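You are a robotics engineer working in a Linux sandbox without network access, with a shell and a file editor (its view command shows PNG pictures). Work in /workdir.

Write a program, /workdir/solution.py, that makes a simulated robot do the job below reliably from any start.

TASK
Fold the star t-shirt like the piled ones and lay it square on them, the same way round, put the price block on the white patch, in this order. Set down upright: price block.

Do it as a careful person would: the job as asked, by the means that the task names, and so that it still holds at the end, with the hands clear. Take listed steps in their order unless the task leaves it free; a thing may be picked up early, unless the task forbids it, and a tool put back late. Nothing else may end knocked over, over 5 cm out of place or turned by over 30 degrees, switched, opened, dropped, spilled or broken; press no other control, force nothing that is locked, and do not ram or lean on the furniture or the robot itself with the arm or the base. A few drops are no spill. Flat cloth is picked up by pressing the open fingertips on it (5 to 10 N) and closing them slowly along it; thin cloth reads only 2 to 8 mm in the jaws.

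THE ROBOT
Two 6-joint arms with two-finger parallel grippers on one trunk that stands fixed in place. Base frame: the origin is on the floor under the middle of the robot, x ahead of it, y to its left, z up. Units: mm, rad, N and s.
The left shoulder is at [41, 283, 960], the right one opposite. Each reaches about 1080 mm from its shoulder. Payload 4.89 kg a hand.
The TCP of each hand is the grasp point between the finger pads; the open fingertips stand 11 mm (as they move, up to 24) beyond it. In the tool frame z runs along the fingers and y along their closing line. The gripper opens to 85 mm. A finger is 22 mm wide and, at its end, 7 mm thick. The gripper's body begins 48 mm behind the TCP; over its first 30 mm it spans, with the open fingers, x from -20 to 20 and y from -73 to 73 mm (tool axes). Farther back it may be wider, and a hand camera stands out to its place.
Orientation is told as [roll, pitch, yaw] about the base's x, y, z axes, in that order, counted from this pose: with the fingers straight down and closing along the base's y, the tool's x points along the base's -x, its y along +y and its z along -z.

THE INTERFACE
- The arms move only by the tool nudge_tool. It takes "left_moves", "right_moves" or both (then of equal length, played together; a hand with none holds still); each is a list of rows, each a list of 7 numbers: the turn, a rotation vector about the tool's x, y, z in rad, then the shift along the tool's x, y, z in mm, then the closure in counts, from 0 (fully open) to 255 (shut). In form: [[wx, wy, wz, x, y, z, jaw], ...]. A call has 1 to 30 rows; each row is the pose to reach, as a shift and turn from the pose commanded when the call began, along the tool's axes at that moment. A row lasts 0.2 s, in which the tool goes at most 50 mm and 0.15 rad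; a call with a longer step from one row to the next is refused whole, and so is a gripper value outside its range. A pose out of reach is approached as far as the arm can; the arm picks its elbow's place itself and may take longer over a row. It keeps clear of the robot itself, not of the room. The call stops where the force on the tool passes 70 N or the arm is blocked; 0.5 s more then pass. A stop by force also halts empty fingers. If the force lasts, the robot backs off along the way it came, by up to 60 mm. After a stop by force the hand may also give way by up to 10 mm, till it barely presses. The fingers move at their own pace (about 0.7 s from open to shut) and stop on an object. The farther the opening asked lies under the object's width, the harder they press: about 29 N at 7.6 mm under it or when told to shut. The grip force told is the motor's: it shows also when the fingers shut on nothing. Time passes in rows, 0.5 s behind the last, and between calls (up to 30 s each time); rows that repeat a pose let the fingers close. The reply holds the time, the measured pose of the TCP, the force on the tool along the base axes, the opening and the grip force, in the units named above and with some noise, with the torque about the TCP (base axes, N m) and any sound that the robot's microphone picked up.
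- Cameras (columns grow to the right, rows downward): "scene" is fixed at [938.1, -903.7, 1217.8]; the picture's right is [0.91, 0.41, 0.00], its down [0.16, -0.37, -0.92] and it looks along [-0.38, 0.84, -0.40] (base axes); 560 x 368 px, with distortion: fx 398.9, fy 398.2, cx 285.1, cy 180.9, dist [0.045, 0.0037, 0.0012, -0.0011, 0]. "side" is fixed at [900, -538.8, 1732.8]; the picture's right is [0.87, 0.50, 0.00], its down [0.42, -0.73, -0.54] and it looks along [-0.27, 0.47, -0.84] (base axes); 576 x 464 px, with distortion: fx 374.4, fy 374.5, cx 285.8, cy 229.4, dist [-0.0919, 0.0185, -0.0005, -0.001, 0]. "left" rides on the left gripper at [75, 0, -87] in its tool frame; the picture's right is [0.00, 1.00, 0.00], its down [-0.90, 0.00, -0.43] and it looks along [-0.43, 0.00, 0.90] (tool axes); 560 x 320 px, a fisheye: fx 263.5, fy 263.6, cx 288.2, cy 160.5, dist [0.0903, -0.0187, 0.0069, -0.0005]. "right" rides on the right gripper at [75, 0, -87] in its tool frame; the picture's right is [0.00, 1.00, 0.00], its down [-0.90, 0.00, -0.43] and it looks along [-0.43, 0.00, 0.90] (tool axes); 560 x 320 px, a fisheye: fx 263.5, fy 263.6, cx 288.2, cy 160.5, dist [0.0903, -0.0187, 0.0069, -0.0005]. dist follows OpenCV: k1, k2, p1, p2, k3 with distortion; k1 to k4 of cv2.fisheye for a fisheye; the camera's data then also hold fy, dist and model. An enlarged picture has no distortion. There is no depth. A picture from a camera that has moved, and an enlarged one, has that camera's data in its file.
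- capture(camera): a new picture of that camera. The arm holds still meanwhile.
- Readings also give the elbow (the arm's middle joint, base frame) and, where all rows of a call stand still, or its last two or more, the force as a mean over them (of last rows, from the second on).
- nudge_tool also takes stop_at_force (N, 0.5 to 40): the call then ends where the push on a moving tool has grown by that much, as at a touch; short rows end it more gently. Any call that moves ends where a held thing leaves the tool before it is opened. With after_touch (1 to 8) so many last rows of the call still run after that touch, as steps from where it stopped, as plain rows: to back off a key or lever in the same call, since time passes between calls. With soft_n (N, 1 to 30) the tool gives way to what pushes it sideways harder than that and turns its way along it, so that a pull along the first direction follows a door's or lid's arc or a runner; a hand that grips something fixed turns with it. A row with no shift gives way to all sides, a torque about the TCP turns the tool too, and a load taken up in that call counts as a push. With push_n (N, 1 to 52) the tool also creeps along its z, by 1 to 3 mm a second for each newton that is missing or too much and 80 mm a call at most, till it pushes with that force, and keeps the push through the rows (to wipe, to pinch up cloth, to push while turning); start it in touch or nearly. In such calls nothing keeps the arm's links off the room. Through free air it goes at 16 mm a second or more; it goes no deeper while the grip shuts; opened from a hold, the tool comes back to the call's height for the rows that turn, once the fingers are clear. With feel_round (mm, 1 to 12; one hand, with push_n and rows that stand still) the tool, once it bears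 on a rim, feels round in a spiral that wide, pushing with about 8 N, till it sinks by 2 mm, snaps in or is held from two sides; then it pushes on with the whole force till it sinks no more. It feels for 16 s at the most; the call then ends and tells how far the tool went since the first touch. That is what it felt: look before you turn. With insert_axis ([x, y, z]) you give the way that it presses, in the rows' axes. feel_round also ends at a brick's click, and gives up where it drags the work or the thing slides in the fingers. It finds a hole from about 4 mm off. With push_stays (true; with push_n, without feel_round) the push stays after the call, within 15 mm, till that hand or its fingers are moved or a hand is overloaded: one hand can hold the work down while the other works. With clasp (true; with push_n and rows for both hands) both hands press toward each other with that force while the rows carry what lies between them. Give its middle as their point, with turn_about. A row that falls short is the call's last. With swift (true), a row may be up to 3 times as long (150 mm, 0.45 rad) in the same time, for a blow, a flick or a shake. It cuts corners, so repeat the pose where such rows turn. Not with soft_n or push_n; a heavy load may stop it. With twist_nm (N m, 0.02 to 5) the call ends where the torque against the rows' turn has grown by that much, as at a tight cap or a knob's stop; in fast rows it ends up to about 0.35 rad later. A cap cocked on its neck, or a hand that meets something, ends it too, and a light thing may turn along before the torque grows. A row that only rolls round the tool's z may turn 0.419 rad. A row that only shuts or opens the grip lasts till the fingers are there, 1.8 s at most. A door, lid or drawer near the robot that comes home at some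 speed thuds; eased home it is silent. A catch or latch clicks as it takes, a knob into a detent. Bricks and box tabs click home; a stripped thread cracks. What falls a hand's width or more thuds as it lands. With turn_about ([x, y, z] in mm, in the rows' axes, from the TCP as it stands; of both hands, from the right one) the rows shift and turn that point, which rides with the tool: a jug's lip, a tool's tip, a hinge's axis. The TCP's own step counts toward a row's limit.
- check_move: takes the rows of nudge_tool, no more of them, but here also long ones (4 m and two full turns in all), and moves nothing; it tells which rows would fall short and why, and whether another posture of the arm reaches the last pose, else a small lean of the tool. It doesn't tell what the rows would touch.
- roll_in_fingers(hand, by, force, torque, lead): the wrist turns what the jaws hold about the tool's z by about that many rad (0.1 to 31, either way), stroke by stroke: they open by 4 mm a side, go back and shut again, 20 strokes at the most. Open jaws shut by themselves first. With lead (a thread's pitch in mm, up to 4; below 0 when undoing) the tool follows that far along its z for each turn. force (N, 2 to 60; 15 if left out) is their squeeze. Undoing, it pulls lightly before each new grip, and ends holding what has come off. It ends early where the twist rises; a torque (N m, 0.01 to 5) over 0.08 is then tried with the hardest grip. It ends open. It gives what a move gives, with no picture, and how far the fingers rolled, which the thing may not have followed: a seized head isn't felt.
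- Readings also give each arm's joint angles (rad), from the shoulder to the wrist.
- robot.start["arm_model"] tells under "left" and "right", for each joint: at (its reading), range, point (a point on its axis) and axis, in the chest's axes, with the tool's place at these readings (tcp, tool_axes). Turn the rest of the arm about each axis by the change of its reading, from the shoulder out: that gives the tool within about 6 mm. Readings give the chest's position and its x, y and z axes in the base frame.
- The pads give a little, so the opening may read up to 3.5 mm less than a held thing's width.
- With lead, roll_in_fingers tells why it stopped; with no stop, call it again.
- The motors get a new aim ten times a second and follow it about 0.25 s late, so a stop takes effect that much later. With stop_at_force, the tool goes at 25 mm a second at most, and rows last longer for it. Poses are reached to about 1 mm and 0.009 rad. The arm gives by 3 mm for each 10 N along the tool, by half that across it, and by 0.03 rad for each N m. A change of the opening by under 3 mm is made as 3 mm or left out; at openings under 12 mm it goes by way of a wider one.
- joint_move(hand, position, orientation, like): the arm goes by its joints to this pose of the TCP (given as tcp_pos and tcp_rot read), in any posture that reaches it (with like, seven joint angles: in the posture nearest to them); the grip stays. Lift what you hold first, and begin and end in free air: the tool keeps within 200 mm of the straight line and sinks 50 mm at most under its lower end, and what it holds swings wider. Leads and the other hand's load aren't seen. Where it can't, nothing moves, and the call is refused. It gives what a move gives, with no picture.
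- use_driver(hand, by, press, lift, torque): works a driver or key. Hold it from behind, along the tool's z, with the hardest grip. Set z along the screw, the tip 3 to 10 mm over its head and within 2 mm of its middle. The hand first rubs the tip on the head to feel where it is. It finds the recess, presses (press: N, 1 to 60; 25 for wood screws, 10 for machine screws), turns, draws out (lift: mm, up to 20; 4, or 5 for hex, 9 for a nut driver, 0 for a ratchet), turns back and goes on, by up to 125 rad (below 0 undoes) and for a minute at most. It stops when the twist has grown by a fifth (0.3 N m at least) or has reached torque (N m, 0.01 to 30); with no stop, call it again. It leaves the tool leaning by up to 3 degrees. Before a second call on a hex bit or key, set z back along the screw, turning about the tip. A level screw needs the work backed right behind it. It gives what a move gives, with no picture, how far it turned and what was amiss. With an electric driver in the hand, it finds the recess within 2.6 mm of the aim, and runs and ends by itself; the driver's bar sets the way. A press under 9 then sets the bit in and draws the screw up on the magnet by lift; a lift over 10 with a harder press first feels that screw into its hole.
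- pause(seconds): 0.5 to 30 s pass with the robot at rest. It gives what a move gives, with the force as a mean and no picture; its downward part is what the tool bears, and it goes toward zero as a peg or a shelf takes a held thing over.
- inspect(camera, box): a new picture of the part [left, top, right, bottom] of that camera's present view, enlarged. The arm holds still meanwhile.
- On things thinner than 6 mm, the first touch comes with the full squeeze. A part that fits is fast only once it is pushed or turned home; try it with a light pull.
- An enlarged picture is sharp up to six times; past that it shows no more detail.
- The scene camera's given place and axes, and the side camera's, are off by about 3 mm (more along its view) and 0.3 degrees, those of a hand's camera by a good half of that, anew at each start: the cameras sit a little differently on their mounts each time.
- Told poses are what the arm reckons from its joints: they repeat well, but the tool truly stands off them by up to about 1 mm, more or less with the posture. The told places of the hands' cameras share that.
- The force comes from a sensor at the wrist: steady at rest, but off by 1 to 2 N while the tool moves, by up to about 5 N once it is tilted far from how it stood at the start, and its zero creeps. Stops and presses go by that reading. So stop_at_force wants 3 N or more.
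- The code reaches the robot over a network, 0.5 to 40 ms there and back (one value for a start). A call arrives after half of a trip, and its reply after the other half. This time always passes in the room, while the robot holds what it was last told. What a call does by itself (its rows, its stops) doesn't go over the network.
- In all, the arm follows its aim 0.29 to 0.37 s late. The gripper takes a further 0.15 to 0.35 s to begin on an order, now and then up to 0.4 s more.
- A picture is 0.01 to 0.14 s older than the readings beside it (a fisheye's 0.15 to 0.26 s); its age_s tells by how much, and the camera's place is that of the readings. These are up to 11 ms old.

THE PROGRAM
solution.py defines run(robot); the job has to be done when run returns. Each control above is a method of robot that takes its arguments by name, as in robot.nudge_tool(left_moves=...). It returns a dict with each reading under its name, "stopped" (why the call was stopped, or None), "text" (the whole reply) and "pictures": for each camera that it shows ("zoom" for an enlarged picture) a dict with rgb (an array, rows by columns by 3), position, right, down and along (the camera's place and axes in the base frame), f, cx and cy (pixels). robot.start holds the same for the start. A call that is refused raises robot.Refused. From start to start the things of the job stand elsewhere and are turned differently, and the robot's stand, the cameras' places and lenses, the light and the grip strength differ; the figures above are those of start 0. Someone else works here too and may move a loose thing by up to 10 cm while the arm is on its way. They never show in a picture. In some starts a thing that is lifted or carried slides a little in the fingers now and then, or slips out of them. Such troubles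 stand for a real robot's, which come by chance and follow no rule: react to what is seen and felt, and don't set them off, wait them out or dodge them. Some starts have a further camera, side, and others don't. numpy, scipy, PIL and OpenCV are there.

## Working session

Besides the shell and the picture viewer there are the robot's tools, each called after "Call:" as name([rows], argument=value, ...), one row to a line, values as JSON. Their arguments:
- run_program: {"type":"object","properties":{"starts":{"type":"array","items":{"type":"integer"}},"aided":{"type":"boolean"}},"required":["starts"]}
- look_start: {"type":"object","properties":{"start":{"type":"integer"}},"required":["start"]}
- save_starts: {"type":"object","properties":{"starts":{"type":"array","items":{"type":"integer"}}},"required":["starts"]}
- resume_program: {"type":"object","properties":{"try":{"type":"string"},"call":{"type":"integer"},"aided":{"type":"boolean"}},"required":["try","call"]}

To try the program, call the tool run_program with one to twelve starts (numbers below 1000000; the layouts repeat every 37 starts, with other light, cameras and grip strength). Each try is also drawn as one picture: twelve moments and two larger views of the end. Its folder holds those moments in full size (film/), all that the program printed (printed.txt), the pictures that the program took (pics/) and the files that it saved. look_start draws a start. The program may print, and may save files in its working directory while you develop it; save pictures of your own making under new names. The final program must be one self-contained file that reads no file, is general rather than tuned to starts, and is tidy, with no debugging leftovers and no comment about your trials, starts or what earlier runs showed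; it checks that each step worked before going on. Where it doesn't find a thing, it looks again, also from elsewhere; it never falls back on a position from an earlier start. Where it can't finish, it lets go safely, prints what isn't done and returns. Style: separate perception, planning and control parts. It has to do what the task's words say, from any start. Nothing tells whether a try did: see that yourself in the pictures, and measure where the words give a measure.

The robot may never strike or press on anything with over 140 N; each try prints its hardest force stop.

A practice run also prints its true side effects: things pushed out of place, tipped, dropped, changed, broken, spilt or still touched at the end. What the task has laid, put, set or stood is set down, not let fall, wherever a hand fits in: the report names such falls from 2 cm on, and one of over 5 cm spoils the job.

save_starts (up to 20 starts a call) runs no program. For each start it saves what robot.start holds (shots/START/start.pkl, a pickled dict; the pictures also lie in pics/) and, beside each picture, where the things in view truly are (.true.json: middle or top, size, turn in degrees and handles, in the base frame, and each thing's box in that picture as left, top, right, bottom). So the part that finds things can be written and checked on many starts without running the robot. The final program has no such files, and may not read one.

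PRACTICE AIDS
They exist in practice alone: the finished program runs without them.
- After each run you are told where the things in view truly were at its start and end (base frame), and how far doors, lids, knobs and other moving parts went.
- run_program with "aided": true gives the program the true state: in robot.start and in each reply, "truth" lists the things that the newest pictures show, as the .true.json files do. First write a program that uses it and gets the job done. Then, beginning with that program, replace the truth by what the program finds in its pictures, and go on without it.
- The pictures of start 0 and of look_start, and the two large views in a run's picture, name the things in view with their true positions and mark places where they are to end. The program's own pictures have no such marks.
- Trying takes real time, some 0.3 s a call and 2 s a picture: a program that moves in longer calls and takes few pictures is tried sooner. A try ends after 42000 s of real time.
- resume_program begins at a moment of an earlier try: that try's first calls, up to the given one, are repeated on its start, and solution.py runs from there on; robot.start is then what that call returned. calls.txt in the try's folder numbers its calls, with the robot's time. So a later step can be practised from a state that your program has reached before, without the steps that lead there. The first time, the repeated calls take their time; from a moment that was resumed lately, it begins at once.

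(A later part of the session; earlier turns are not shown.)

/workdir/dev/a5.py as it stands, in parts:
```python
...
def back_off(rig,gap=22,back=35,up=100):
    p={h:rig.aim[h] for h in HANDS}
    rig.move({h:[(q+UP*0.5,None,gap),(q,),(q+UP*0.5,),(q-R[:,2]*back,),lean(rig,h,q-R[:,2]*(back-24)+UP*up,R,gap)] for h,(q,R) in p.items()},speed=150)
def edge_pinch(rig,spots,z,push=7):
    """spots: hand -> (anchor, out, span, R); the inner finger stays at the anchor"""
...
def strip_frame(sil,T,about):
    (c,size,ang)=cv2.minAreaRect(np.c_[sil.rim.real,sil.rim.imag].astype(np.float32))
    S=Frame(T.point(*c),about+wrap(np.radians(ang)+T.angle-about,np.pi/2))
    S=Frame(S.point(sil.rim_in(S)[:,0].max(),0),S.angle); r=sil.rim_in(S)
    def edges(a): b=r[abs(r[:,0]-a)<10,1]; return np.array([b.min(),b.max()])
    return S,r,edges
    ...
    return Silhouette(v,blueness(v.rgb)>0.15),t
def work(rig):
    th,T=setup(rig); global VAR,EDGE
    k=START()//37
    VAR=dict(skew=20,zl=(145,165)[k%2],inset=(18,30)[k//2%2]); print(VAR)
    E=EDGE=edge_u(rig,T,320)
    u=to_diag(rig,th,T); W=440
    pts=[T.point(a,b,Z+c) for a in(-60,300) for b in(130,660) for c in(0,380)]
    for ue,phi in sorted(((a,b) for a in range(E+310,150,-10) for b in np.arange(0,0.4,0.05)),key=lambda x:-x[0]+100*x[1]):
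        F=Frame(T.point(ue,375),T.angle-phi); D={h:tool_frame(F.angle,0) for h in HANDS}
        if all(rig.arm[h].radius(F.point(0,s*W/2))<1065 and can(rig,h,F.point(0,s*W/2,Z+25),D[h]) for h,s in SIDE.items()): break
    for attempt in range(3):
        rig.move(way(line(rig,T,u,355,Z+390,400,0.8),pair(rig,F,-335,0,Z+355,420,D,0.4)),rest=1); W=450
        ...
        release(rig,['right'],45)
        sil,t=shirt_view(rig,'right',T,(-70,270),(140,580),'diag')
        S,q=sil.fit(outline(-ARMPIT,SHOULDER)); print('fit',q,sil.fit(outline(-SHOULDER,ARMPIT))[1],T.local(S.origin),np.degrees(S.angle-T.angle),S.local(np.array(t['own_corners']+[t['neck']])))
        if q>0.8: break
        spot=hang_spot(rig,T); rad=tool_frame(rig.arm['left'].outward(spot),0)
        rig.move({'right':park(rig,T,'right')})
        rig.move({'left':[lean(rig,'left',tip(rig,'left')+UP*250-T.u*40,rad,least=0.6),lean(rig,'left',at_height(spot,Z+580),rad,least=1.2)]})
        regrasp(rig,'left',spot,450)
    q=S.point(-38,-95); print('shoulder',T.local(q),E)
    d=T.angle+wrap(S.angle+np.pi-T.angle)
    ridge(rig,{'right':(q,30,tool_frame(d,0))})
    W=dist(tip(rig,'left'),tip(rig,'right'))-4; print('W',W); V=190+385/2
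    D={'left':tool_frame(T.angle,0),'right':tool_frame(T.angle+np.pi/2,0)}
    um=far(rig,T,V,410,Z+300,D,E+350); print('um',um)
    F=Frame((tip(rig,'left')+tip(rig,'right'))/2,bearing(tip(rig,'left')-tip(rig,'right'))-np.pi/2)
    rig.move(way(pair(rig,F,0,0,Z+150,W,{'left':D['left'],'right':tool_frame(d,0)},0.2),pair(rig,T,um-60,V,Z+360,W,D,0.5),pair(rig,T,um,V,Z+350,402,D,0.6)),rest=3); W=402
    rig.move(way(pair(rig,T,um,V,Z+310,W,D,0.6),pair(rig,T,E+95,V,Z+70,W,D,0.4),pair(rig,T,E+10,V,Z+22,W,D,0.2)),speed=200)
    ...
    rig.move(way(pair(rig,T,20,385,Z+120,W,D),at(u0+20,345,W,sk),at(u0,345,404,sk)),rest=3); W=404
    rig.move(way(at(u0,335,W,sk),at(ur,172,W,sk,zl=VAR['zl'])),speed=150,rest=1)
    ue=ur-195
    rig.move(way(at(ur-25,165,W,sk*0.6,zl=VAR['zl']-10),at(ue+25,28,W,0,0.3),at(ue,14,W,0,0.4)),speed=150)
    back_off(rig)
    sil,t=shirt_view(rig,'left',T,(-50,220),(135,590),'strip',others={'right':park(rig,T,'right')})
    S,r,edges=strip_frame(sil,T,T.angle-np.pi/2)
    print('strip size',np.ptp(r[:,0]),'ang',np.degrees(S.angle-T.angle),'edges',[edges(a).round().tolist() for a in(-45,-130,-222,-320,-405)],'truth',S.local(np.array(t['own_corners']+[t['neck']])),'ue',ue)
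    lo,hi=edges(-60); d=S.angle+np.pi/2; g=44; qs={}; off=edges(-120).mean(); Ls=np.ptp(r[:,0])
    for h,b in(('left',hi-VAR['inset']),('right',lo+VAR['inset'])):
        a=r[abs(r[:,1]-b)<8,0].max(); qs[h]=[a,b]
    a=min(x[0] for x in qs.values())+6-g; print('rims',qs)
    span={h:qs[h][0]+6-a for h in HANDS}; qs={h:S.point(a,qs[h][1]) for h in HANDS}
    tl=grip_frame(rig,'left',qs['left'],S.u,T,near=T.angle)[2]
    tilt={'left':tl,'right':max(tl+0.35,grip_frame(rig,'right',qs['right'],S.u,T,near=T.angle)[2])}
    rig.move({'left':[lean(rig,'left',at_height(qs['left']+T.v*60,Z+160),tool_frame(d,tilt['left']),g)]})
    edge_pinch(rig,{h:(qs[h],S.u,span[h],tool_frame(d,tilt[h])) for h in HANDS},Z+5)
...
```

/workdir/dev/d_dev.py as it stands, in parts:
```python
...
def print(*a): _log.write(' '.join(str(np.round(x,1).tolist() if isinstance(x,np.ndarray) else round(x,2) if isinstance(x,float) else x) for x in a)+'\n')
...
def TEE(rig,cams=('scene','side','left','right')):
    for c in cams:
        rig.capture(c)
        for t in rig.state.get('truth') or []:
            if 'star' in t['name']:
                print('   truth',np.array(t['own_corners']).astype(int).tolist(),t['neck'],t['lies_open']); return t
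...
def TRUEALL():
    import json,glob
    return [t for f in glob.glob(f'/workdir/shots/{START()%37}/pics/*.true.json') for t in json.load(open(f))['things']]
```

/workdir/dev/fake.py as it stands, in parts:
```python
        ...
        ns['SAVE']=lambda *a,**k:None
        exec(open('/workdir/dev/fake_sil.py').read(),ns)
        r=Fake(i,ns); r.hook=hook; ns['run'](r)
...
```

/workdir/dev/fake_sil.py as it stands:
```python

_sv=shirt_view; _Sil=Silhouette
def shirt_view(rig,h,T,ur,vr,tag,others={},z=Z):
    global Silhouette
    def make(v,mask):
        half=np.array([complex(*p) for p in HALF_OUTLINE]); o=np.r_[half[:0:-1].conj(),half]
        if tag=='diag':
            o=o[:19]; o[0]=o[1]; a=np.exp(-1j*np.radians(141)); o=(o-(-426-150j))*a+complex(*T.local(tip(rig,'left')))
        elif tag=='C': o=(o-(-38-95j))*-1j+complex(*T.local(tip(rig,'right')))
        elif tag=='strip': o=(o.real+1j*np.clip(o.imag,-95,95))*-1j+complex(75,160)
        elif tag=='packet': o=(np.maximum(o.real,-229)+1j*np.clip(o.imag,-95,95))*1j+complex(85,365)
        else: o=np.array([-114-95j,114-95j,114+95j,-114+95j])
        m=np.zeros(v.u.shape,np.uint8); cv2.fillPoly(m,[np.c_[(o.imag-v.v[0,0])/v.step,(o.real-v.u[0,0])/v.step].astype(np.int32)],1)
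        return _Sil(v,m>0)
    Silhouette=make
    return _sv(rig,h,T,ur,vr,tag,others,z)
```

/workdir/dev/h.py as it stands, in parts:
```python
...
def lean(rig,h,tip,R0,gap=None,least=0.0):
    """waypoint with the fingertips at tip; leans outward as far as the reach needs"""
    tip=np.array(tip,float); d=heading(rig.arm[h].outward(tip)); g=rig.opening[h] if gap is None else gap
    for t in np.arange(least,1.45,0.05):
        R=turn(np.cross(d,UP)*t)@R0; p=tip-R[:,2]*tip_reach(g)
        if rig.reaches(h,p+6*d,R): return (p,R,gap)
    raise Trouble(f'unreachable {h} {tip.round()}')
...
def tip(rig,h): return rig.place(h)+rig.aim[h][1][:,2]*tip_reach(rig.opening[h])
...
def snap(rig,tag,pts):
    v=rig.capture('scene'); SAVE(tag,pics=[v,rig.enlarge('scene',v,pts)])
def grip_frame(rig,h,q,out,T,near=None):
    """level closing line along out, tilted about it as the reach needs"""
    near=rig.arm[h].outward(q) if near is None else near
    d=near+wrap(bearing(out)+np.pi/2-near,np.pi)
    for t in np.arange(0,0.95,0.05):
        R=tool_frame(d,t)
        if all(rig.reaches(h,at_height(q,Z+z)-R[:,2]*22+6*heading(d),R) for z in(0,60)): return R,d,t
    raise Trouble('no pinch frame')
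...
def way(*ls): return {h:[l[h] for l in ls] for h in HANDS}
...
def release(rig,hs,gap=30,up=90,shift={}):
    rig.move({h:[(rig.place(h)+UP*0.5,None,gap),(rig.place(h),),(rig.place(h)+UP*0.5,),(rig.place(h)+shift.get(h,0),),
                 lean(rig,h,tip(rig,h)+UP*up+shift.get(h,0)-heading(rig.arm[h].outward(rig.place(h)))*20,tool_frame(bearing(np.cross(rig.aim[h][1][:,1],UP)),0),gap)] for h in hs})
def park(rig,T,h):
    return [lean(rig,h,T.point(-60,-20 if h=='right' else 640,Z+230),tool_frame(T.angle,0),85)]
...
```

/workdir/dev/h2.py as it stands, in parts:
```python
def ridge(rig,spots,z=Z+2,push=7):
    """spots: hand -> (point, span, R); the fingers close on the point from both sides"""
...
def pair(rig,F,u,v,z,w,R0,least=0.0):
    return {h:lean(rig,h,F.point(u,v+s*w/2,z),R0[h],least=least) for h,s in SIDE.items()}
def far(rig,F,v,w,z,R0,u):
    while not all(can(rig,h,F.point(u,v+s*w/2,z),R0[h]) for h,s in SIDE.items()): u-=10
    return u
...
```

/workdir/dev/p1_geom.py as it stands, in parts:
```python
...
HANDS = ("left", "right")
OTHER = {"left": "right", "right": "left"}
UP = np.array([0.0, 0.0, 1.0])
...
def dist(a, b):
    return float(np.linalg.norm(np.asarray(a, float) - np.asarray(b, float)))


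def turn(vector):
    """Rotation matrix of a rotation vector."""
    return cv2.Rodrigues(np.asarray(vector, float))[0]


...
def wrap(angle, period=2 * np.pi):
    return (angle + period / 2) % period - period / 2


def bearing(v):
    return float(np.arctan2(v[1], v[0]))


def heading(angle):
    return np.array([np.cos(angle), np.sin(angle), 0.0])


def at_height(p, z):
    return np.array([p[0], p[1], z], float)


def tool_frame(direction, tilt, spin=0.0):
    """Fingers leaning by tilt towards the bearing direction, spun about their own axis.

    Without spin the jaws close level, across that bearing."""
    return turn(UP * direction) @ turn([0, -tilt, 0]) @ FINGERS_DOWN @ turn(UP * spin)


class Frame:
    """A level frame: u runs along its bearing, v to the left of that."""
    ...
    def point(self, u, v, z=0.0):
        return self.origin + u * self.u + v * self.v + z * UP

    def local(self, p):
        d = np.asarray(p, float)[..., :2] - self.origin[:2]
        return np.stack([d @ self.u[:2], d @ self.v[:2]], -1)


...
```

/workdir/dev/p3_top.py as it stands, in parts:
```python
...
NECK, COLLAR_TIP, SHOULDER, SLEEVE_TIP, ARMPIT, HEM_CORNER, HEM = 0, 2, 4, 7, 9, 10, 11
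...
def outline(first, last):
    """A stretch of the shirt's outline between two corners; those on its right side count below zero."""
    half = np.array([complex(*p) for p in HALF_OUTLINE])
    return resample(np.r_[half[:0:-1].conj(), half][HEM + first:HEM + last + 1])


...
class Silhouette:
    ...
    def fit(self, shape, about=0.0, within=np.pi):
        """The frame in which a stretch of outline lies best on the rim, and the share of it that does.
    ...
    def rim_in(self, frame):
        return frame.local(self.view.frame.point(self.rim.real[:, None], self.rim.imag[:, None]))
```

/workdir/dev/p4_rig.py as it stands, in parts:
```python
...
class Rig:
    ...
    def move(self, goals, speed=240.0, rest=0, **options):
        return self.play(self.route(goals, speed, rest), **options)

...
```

View /workdir/tmp/s1.jpg

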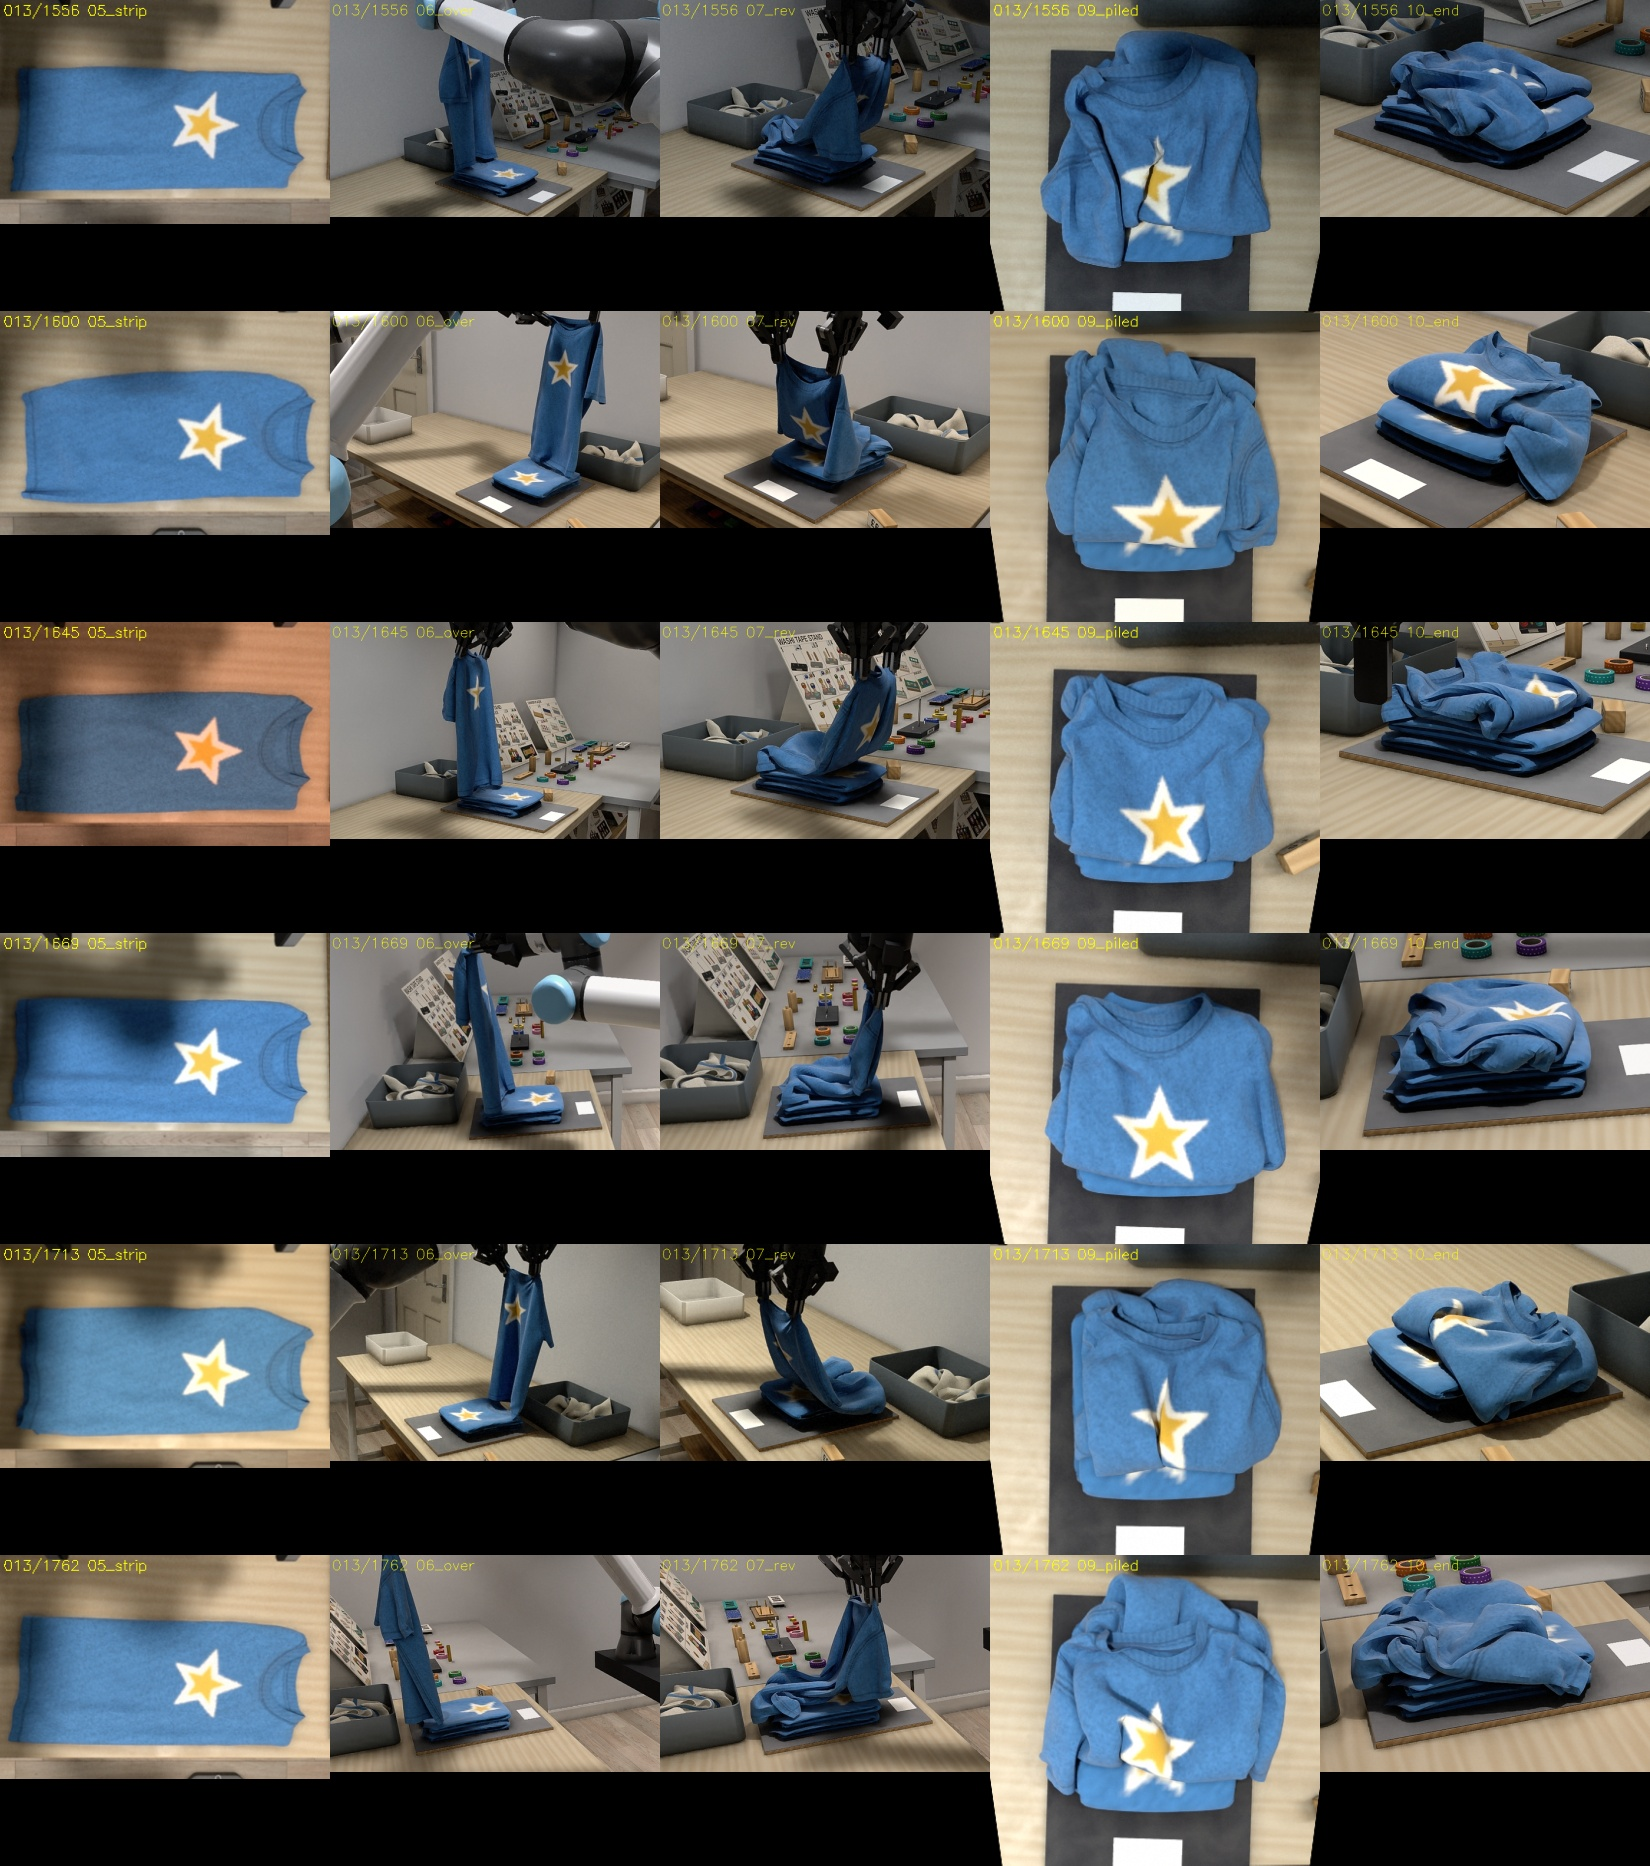

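View /workdir/tmp/s.jpg

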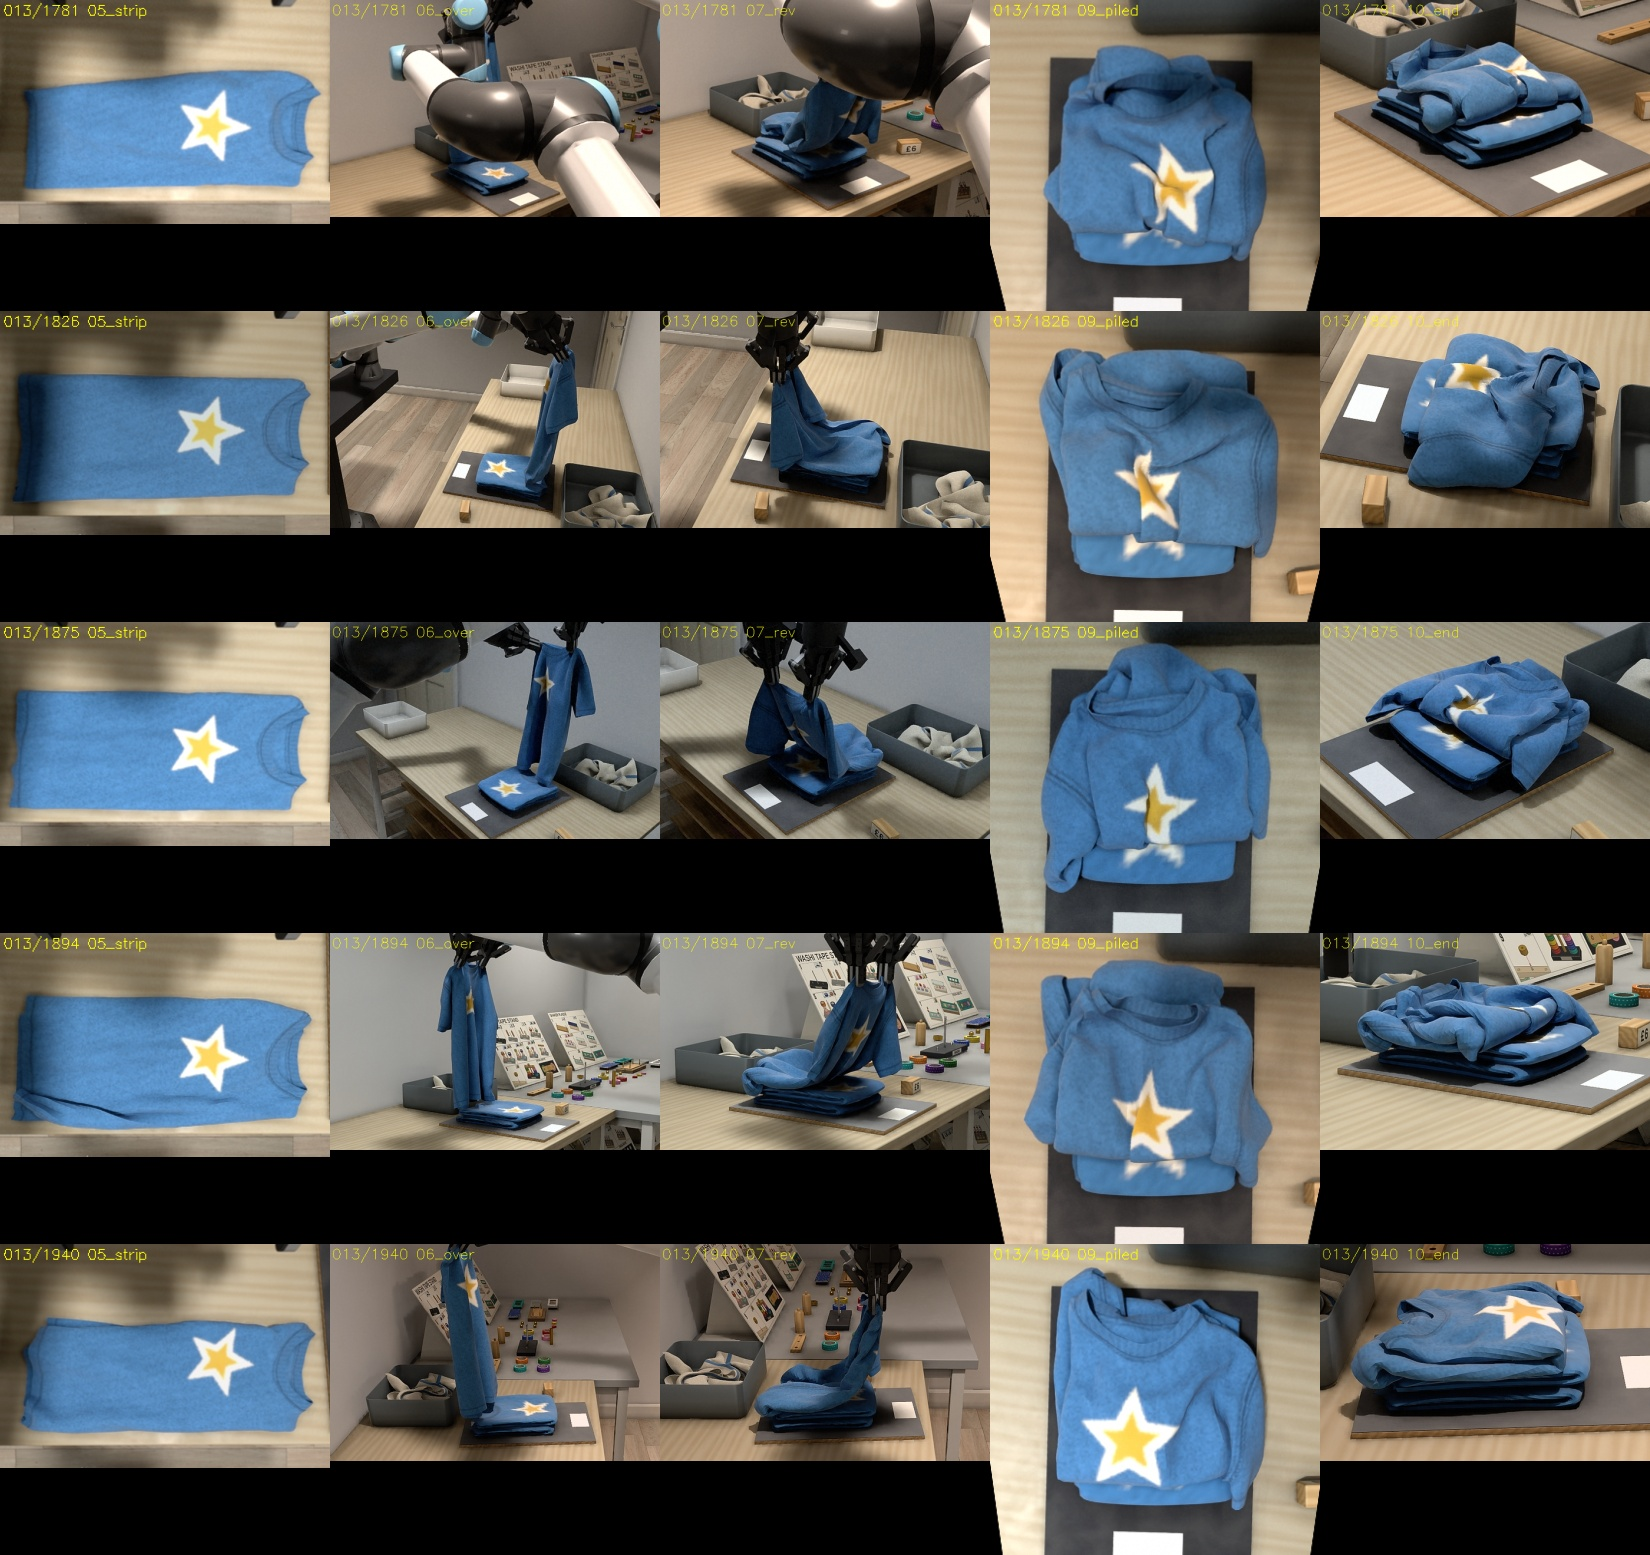

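```bash
cd /workdir/dev; python3 - <<'E'
s=open('a5.py').read()
head=s[:s.index('def work(rig):')]
w=s[s.index('def work(rig):'):]
w=w.replace("VAR=dict(skew=20,zl=(145,165)[k%2],inset=(18,30)[k//2%2])","VAR=dict(plan=('half','half','roll')[k%3],skew=20,zl=150,rev=(145,170)[k//3%2],h=(180,205)[k//3%2])")
a=w.index("    q=S.point(-38,-95)")
pre,rest=w[:a],w[a:]
b=rest.index("    lo,hi=edges(-60)")
strip=rest[:b]
common='''def pile_frame(T):
    pile=max((x for x in TRUEALL() if x['name'].startswith('folded')),key=lambda x:x['centre'][2])
    return Frame(pile['centre'],T.angle+wrap(np.radians(pile['yaw']+90)-T.angle,np.pi))
def finish(rig,T,P,top):
    sil,t=shirt_view(rig,'right',P,(-140,140),(-120,120),'piled',z=top+10,others={'left':park(rig,T,'left')}); print('piled',P.local(np.array(t['corners'])),[(x['centre'],x['yaw']) for x in rig.state['truth'] if 'folded' in x['name']],P.origin)
    snap(rig,'end',[P.point(a,b,Z+c) for a in(-130,130) for b in(-110,110) for c in(0,80)])
def tilts(rig,T,qs,out,far_hand):
    near=OTHER[far_hand]; tl=grip_frame(rig,far_hand,qs[far_hand],out,T,near=T.angle)[2]
    extra=0.35 if dist(*qs.values())<220 else 0
    return {far_hand:tl,near:max(tl+extra if extra else 0,grip_frame(rig,near,qs[near],out,T,near=T.angle)[2])}
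def plan_half(rig,T,S,E,pts):
    q=S.point(-66,-145); print('shoulder',T.local(q),E)
    d=T.angle+wrap(S.angle+np.pi-T.angle)
    ridge(rig,{'right':(q,30,tool_frame(d,0))})
    W=dist(tip(rig,'left'),tip(rig,'right'))-4; print('W',W); V=395
    D={'left':tool_frame(T.angle,0),'right':tool_frame(T.angle+np.pi/2,0)}
    um=far(rig,T,V,380,Z+380,D,E+380); print('um',um)
    F=Frame((tip(rig,'left')+tip(rig,'right'))/2,bearing(tip(rig,'left')-tip(rig,'right'))-np.pi/2)
    rig.move(way(pair(rig,F,0,0,Z+150,W,{'left':D['left'],'right':tool_frame(d,0)},0.2),pair(rig,T,um-60,V,Z+400,W,D,0.5),pair(rig,T,um,V,Z+400,368,D,0.6)),rest=3); W=368; snap(rig,'hangC',pts)
    rig.move(way(pair(rig,T,um,V,Z+370,W,D,0.6),pair(rig,T,E+90,V,Z+70,W,D,0.4),pair(rig,T,E+8,V,Z+22,W,D,0.2)),speed=200)
    release(rig,HANDS,45)
    sil,t=shirt_view(rig,'left',T,(-60,340),(130,610),'C',others={'right':park(rig,T,'right')})
    S,q=sil.fit(outline(-COLLAR_TIP,HEM),T.angle-np.pi/2,0.5)
    print('fit',q,T.local(S.origin),np.degrees(S.angle-T.angle),S.local(np.array(t['own_corners']+[t['neck']])))
    r=sil.rim_in(S); mid=-222; b=r[abs(r[:,0]-mid)<10,1]; lo,hi=b.min(),min(b.max(),165); print('mid edges',lo,hi)
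    lo+=16
    while T.local(S.point(mid,lo))[0]<E+16: lo+=3
    qs={'left':S.point(mid,hi-18),'right':S.point(mid,lo)}; d=S.angle+np.pi/2; off=(hi-18+lo)/2
    tilt=tilts(rig,T,qs,S.u,'left'); g=32; print('tilt',tilt)
    ridge(rig,{h:(qs[h],g,tool_frame(d,tilt[h])) for h in HANDS},z=Z+3)
    W=dist(*qs.values()); m=(qs['left']+qs['right'])/2; a0=S.angle
    def held(F,u,z,s=1,w=W+6): return pair(rig,F,u,0,z,w,{h:tool_frame(F.angle+np.pi/2,tilt[h]*(1-s)) for h in HANDS})
    rows=[held(Frame(m,a0),0,Z+z,0) for z in(60,250)]; G=Frame(T.point(0,330+off),T.angle)
    D={h:tool_frame(T.angle+np.pi/2,0) for h in HANDS}; uh=far(rig,G,0,W,Z+250,D,E+290)
    for s in np.arange(1,7)/6: rows.append(held(Frame(m+s*(G.point(uh,0)-m),a0+s*wrap(G.angle-a0)),0,Z+255,s))
    rig.move(way(*rows),speed=200,rest=3); TEE(rig); snap(rig,'hangH',pts)
    rig.move(way(held(G,uh-15,Z+215),held(G,E+115,Z+60),pair(rig,G,E+30,0,Z+20,W+6,D,0.3)),speed=170)
    back_off(rig)
    sil,t=shirt_view(rig,'left',T,(-50,230),(110,570),'half',others={'right':park(rig,T,'right')})
    r=sil.rim_in(T); e=r[(r[:,0]<r[:,0].min()+25)&(abs(r[:,1]-330)<110)]; sl,ic=np.polyfit(e[:,1]-330,e[:,0],1)
    S=Frame(T.point(ic,330),T.angle-np.arctan(sl)); r=sil.rim_in(S); b=r[abs(r[:,0]-22)<6,1]; nk=S.local(np.array(t['neck']))
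    Lp=r[abs(r[:,1]-nk[1])<70,0].max(); print('half',np.degrees(S.angle-T.angle),'sides',b.min(),b.max(),'len',Lp,'truth',S.local(np.array(t['own_corners']+[t['neck']])))
    c=(b.max()-160+nk[1])/2
    qs={'left':S.point(20,c+95),'right':S.point(Lp-46,c+95)}; d=S.angle
    tilt=tilts(rig,T,qs,S.v,'right'); print('tilt',tilt); g=34
    rig.move({'left':[lean(rig,'left',at_height(qs['left']+T.v*80,Z+160),tool_frame(d,tilt['left']),g)]})
    ridge(rig,{h:(qs[h],g,tool_frame(d,tilt[h])) for h in HANDS},z=Z+5)
    P=pile_frame(T); top=788; W=dist(*qs.values())+5; un=-Lp/2+20-2.5
    def at(F,u,v,z,s=1,roll=0.0,dz=0):
        return {h:lean(rig,h,F.point(u+W*(h=='right'),v,z+dz*(h=='left')),turn(-F.u*roll)@tool_frame(F.angle,tilt[h]*(1-s)+0.3*s*(h=='left'))) for h in HANDS}
    H=top+365; F0=Frame(qs['left'],S.angle)
    rig.move(way(at(F0,-2,0,Z+60,0),at(F0,0,-90,Z+220,0),at(F0,20,-150,H,0.5),at(P,un,75,H)),speed=200,rest=5); TEE(rig)
    pts=[P.point(a,b,Z+c) for a in(-130,130) for b in(-130,130) for c in(0,430)]; snap(rig,'over',pts)
    pts=[P.point(a,b,Z+c) for a in(-130,130) for b in(-130,130) for c in(0,260)]; h=VAR['rev']
    rig.move(way(at(P,un,75,top+335),at(P,un,-98,top+h)),speed=150,rest=1); TEE(rig); snap(rig,'rev',pts)
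    rig.move(way(at(P,un,-70,top+h-7),at(P,un,60,top+40,roll=0.2),at(P,un,85,top+24,roll=0.3)),speed=150); TEE(rig); snap(rig,'laid',pts)
    back_off(rig)
    finish(rig,T,P,top)
def plan_roll(rig,T,S,E,pts):
'''+strip+'''    mid=-226; lo,hi=edges(mid); qs={'left':S.point(mid,hi-16),'right':S.point(mid,lo+16)}; d=S.angle+np.pi/2
    tilt=tilts(rig,T,qs,S.u,'left'); g=36
    rig.move({'left':[lean(rig,'left',at_height(qs['left']+T.v*60,Z+160),tool_frame(d,tilt['left']),g)]})
    ridge(rig,{h:(qs[h],g,tool_frame(d,tilt[h])) for h in HANDS},z=Z+6)
    def along(a,z): return {h:lean(rig,h,qs[h]+S.u*a+UP*(Z+z),tool_frame(d,tilt[h])) for h in HANDS}
    end=T.local(qs['left'])[1]-560; h=VAR['h']
    rig.move(way(along(0,90),along(75,150),along(50,h),along(0,h)),speed=150); TEE(rig); snap(rig,'up',pts)
    rig.move(way(along(-40,h-30),along(end+30,50),along(end,20)),speed=150)
    back_off(rig,24,30)
    sil,t=shirt_view(rig,'left',T,(-50,200),(300,600),'packet',others={'right':park(rig,T,'right')})
    S,r,edges=strip_frame(sil,T,T.angle-np.pi/2); Lp=np.ptp(r[:,0])
    print('packet size',Lp,'ang',np.degrees(S.angle-T.angle),'edges',[edges(a).round().tolist() for a in(-45,-120,-200)],'truth',S.local(np.array(t['own_corners']+[t['neck']])))
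    lo,hi=edges(-120); d=S.angle+np.pi/2; a=-62; g=46
    qs={'left':S.point(a,hi-24),'right':S.point(a,lo+24)}; tilt=tilts(rig,T,qs,S.u,'left')
    rig.move({'left':[lean(rig,'left',at_height(qs['left']+T.v*60,Z+160),tool_frame(d,tilt['left']),g)]})
    edge_pinch(rig,{h:(qs[h],S.u,g,tool_frame(d,tilt[h])) for h in HANDS},Z+7)
    W=dist(*qs.values())+5; m=(qs['left']+qs['right'])/2; free=Lp+a; P=pile_frame(T); top=788
    def held(F,u,z,least=0.0,s=1): return pair(rig,F,u,0,z,W,{h:tool_frame(F.angle+np.pi/2,tilt[h]*(1-s)+0.15*s*(h=='right')) for h in HANDS},least)
    a0=S.angle; rows=[held(Frame(m,a0),u,Z+z,s=0) for u,z in((-10,50),(-70,170),(-80,free+80))]; m=Frame(m,a0).point(-80,0)
    for s in np.arange(1,7)/6: rows.append(held(Frame(m+s*(P.point(-115,0)-m),a0+s*wrap(P.angle-a0)),0,top+free+35,s=s))
    rig.move(way(*rows),speed=200,rest=3); TEE(rig)
    pts=[P.point(a,b,Z+c) for a in(-160,130) for b in(-130,130) for c in(0,330)]; snap(rig,'over',pts)
    n=-Lp/2+free
    rig.move(way(held(P,-115,top+free-3),held(P,-115+free*0.7,top+free*0.68),held(P,n-10,top+50),held(P,n,top+28)),speed=150); TEE(rig); snap(rig,'rev',pts)
    back_off(rig,26,45)
    finish(rig,T,P,top)
'''
open('a6.py','w').write(head+common+pre+"    {'half':plan_half,'roll':plan_roll}[VAR['plan']](rig,T,S,E,pts)\n")
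f=open('fake_sil.py').read()
f=f.replace("elif tag=='C': o=(o-(-38-95j))*-1j+complex(*T.local(tip(rig,'right')))","elif tag=='C': o=(o-(-38-95j))*-1j+complex(*T.local(tip(rig,'right'))) if VAR['plan']=='roll' else o*-1j+complex(EDGE+160,140)\n        elif tag=='half': o=np.maximum(o.real,-225)+1j*o.imag+complex(EDGE+245,330)")
f=f.replace("*1j+complex(85,365)","*-1j+complex(75,340)")
open('fake_sil.py','w').write(f)
E
./build.sh p1_geom.py p2_cam.py p3_top.py p4_rig.py d_dev.py h.py h2.py a6.py; S=$(python3 -c "print(*[l+37*(54+i) for i,l in enumerate([2,9,17,4,11,23,5,13,25,7,16,26])])"); echo $S; cd ..; python3 dev/fake.py $S; for s in $S; do grep -h 'tilt\|^um' tmp/fake/x_start$s/log.txt | tr '\n' ' '; echo; done
```

```text
built
2000 2044 2089 2113 2157 2206 2225 2270 2319 2338 2384 2431
2000 t 101.6 bad 0 [] 
2044 t 102.0 bad 0 [] 
2089 t 117.6 bad 0 [] 
2113 t 101.8 bad 0 [] 
2157 t 101.8 bad 0 [] 
2206 t 118.4 bad 0 [] 
2225 t 102.2 bad 0 [] 
2270 t 78.3 bad 0 []  in plan_half
    tilt=tilts(rig,T,qs,S.v,'right'); print('tilt',tilt); g=34
  File "solution.py", line 598, in tilts
    near=OTHER[far_hand]; tl=grip_frame(rig,far_hand,qs[far_hand],out,T,near=T.angle)[2]
                             ~~~~~~~~~~^^^^^^^^^^^^^^^^^^^^^^^^^^^^^^^^^^^^^^^^^^^^^^
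  File "solution.py", line 441, in grip_frame
    raise Trouble('no pinch frame')
Trouble: no pinch frame


2319 t 117.6 bad 0 [] 
2338 t 102.4 bad 0 [] 
2384 t 102.0 bad 0 [] 
2431 t 117.4 bad 0 [] 
um 324 tilt {'left': np.float64(0.0), 'right': 0} tilt {'right': np.float64(0.4), 'left': np.float64(0.75)} 
um 316 tilt {'left': np.float64(0.0), 'right': 0} tilt {'right': np.float64(0.0), 'left': np.float64(0.35)} 
um 285 
um 329 tilt {'left': np.float64(0.2), 'right': 0} tilt {'right': np.float64(0.30000000000000004), 'left': np.float64(0.65)} 
um 320 tilt {'left': np.float64(0.0), 'right': 0} tilt {'right': np.float64(0.1), 'left': np.float64(0.44999999999999996)} 
um 292 
um 327 tilt {'left': np.float64(0.1), 'right': 0} tilt {'right': np.float64(0.7000000000000001), 'left': np.float64(1.05)} 
um 314 tilt {'left': np.float64(0.05), 'right': 0}     tilt=tilts(rig,T,qs,S.v,'right'); print('tilt',tilt); g=34   File "solution.py", line 598, in tilts 
um 297 
um 321 tilt {'left': np.float64(0.0), 'right': 0} tilt {'right': np.float64(0.75), 'left': np.float64(1.1)} 
um 325 tilt {'left': np.float64(0.0), 'right': 0} tilt {'right': np.float64(0.1), 'left': np.float64(0.44999999999999996)} 
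um 292 
```

```bash
cd /workdir/dev; python3 - <<'E'
s=open('a6.py').read()
s=s.replace("VAR=dict(plan=","VAR=dict(side=(1,-1,0)[k%3],plan=")
s=s.replace("G=Frame(T.point(0,330+off),T.angle)","VC=305 if VAR['side']>0 else 330; sd=VAR['side']; G=Frame(T.point(0,VC+off),T.angle)")
s=s.replace("(abs(r[:,1]-330)<110)]; sl,ic=np.polyfit(e[:,1]-330,e[:,0],1)","(abs(r[:,1]-VC)<110)]; sl,ic=np.polyfit(e[:,1]-VC,e[:,0],1)").replace("T.point(ic,330)","T.point(ic,VC)")
s=s.replace("""    qs={'left':S.point(20,c+95),'right':S.point(Lp-46,c+95)}; d=S.angle
    tilt=tilts(rig,T,qs,S.v,'right');""","""    qs={'left':S.point(20,c+95*sd),'right':S.point(Lp-46,c+95*sd)}; d=S.angle; dd={'left':0,'right':0.3*(sd>0)}
    tr=grip_frame(rig,'right',qs['right'],heading(d+dd['right']+np.pi/2),T,near=T.angle)[2]; tilt={'right':tr,'left':min(0.85,tr+0.35)};""")
s=s.replace("ridge(rig,{h:(qs[h],g,tool_frame(d,tilt[h])) for h in HANDS},z=Z+5)","ridge(rig,{h:(qs[h],g,tool_frame(d+dd[h],tilt[h])) for h in HANDS},z=Z+5)")
s=s.replace("F.point(u+W*(h=='right'),v,z+dz*(h=='left')),turn(-F.u*roll)@tool_frame(F.angle,","F.point(u+W*(h=='right'),v*sd,z+dz*(h=='left')),turn(-F.u*roll*sd*(sd>0 or h=='right'))@tool_frame(F.angle+dd[h]*(1-s),")
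s=s.replace("at(F0,20,-150,H,0.5)","at(F0,20,-120,H,0.5)")
open('a6.py','w').write(s)
f=open('fake_sil.py').read().replace("EDGE+245,330","EDGE+245,305 if VAR['side']>0 else 330")
open('fake_sil.py','w').write(f)
E
./build.sh p1_geom.py p2_cam.py p3_top.py p4_rig.py d_dev.py h.py h2.py a6.py; S=$(python3 -c "print(*[l+37*(54+i) for i,l in enumerate([2,9,17,4,11,23,5,13,25,7,16,26])])"); echo $S; cd ..; python3 dev/fake.py $S; for s in $S; do grep -h 'tilt\|^{' tmp/fake/x_start$s/log.txt | tr '\n' ' '| sed 's/np.float64//g'; echo; done; python3 -c "
import sys; sys.path.insert(0,'dev')
from lib import *
print(turn(-np.array([1,0,0])*0.3)@tool_frame(0,0)[:,2])"
```

```text
built
2000 2044 2089 2113 2157 2206 2225 2270 2319 2338 2384 2431
2000 t 101.2 bad 0 [] 
2044 t 102.8 bad 0 [] 
2089 t 117.6 bad 0 [] 
2113 t 101.4 bad 0 [] 
2157 t 102.6 bad 0 [] 
2206 t 118.4 bad 0 [] 
2225 t 101.8 bad 0 [] 
2270 t 102.4 bad 0 [] 
2319 t 117.6 bad 0 [] 
2338 t 102.2 bad 0 [] 
2384 t 102.8 bad 0 [] 
2431 t 117.4 bad 0 [] 
{'side': 1, 'plan': 'half', 'skew': 20, 'zl': 150, 'rev': 145, 'h': 180} tilt {'left': (0.0), 'right': 0} tilt {'right': (0.30000000000000004), 'left': (0.65)} 
{'side': -1, 'plan': 'half', 'skew': 20, 'zl': 150, 'rev': 145, 'h': 180} tilt {'left': (0.0), 'right': 0} tilt {'right': (0.0), 'left': (0.35)} 
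{'side': 0, 'plan': 'roll', 'skew': 20, 'zl': 150, 'rev': 145, 'h': 180} 
{'side': 1, 'plan': 'half', 'skew': 20, 'zl': 150, 'rev': 170, 'h': 205} tilt {'left': (0.2), 'right': 0} tilt {'right': (0.25), 'left': (0.6)} 
{'side': -1, 'plan': 'half', 'skew': 20, 'zl': 150, 'rev': 170, 'h': 205} tilt {'left': (0.0), 'right': 0} tilt {'right': (0.0), 'left': (0.35)} 
{'side': 0, 'plan': 'roll', 'skew': 20, 'zl': 150, 'rev': 170, 'h': 205} 
{'side': 1, 'plan': 'half', 'skew': 20, 'zl': 150, 'rev': 145, 'h': 180} tilt {'left': (0.1), 'right': 0} tilt {'right': (0.45), 'left': (0.8)} 
{'side': -1, 'plan': 'half', 'skew': 20, 'zl': 150, 'rev': 145, 'h': 180} tilt {'left': (0.05), 'right': 0} tilt {'right': (0.05), 'left': (0.39999999999999997)} 
{'side': 0, 'plan': 'roll', 'skew': 20, 'zl': 150, 'rev': 145, 'h': 180} 
{'side': 1, 'plan': 'half', 'skew': 20, 'zl': 150, 'rev': 170, 'h': 205} tilt {'left': (0.0), 'right': 0} tilt {'right': (0.45), 'left': (0.8)} 
{'side': -1, 'plan': 'half', 'skew': 20, 'zl': 150, 'rev': 170, 'h': 205} tilt {'left': (0.0), 'right': 0} tilt {'right': (0.0), 'left': (0.35)} 
{'side': 0, 'plan': 'roll', 'skew': 20, 'zl': 150, 'rev': 170, 'h': 205} 
[ 0.         -0.29552021 -0.95533649]
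```

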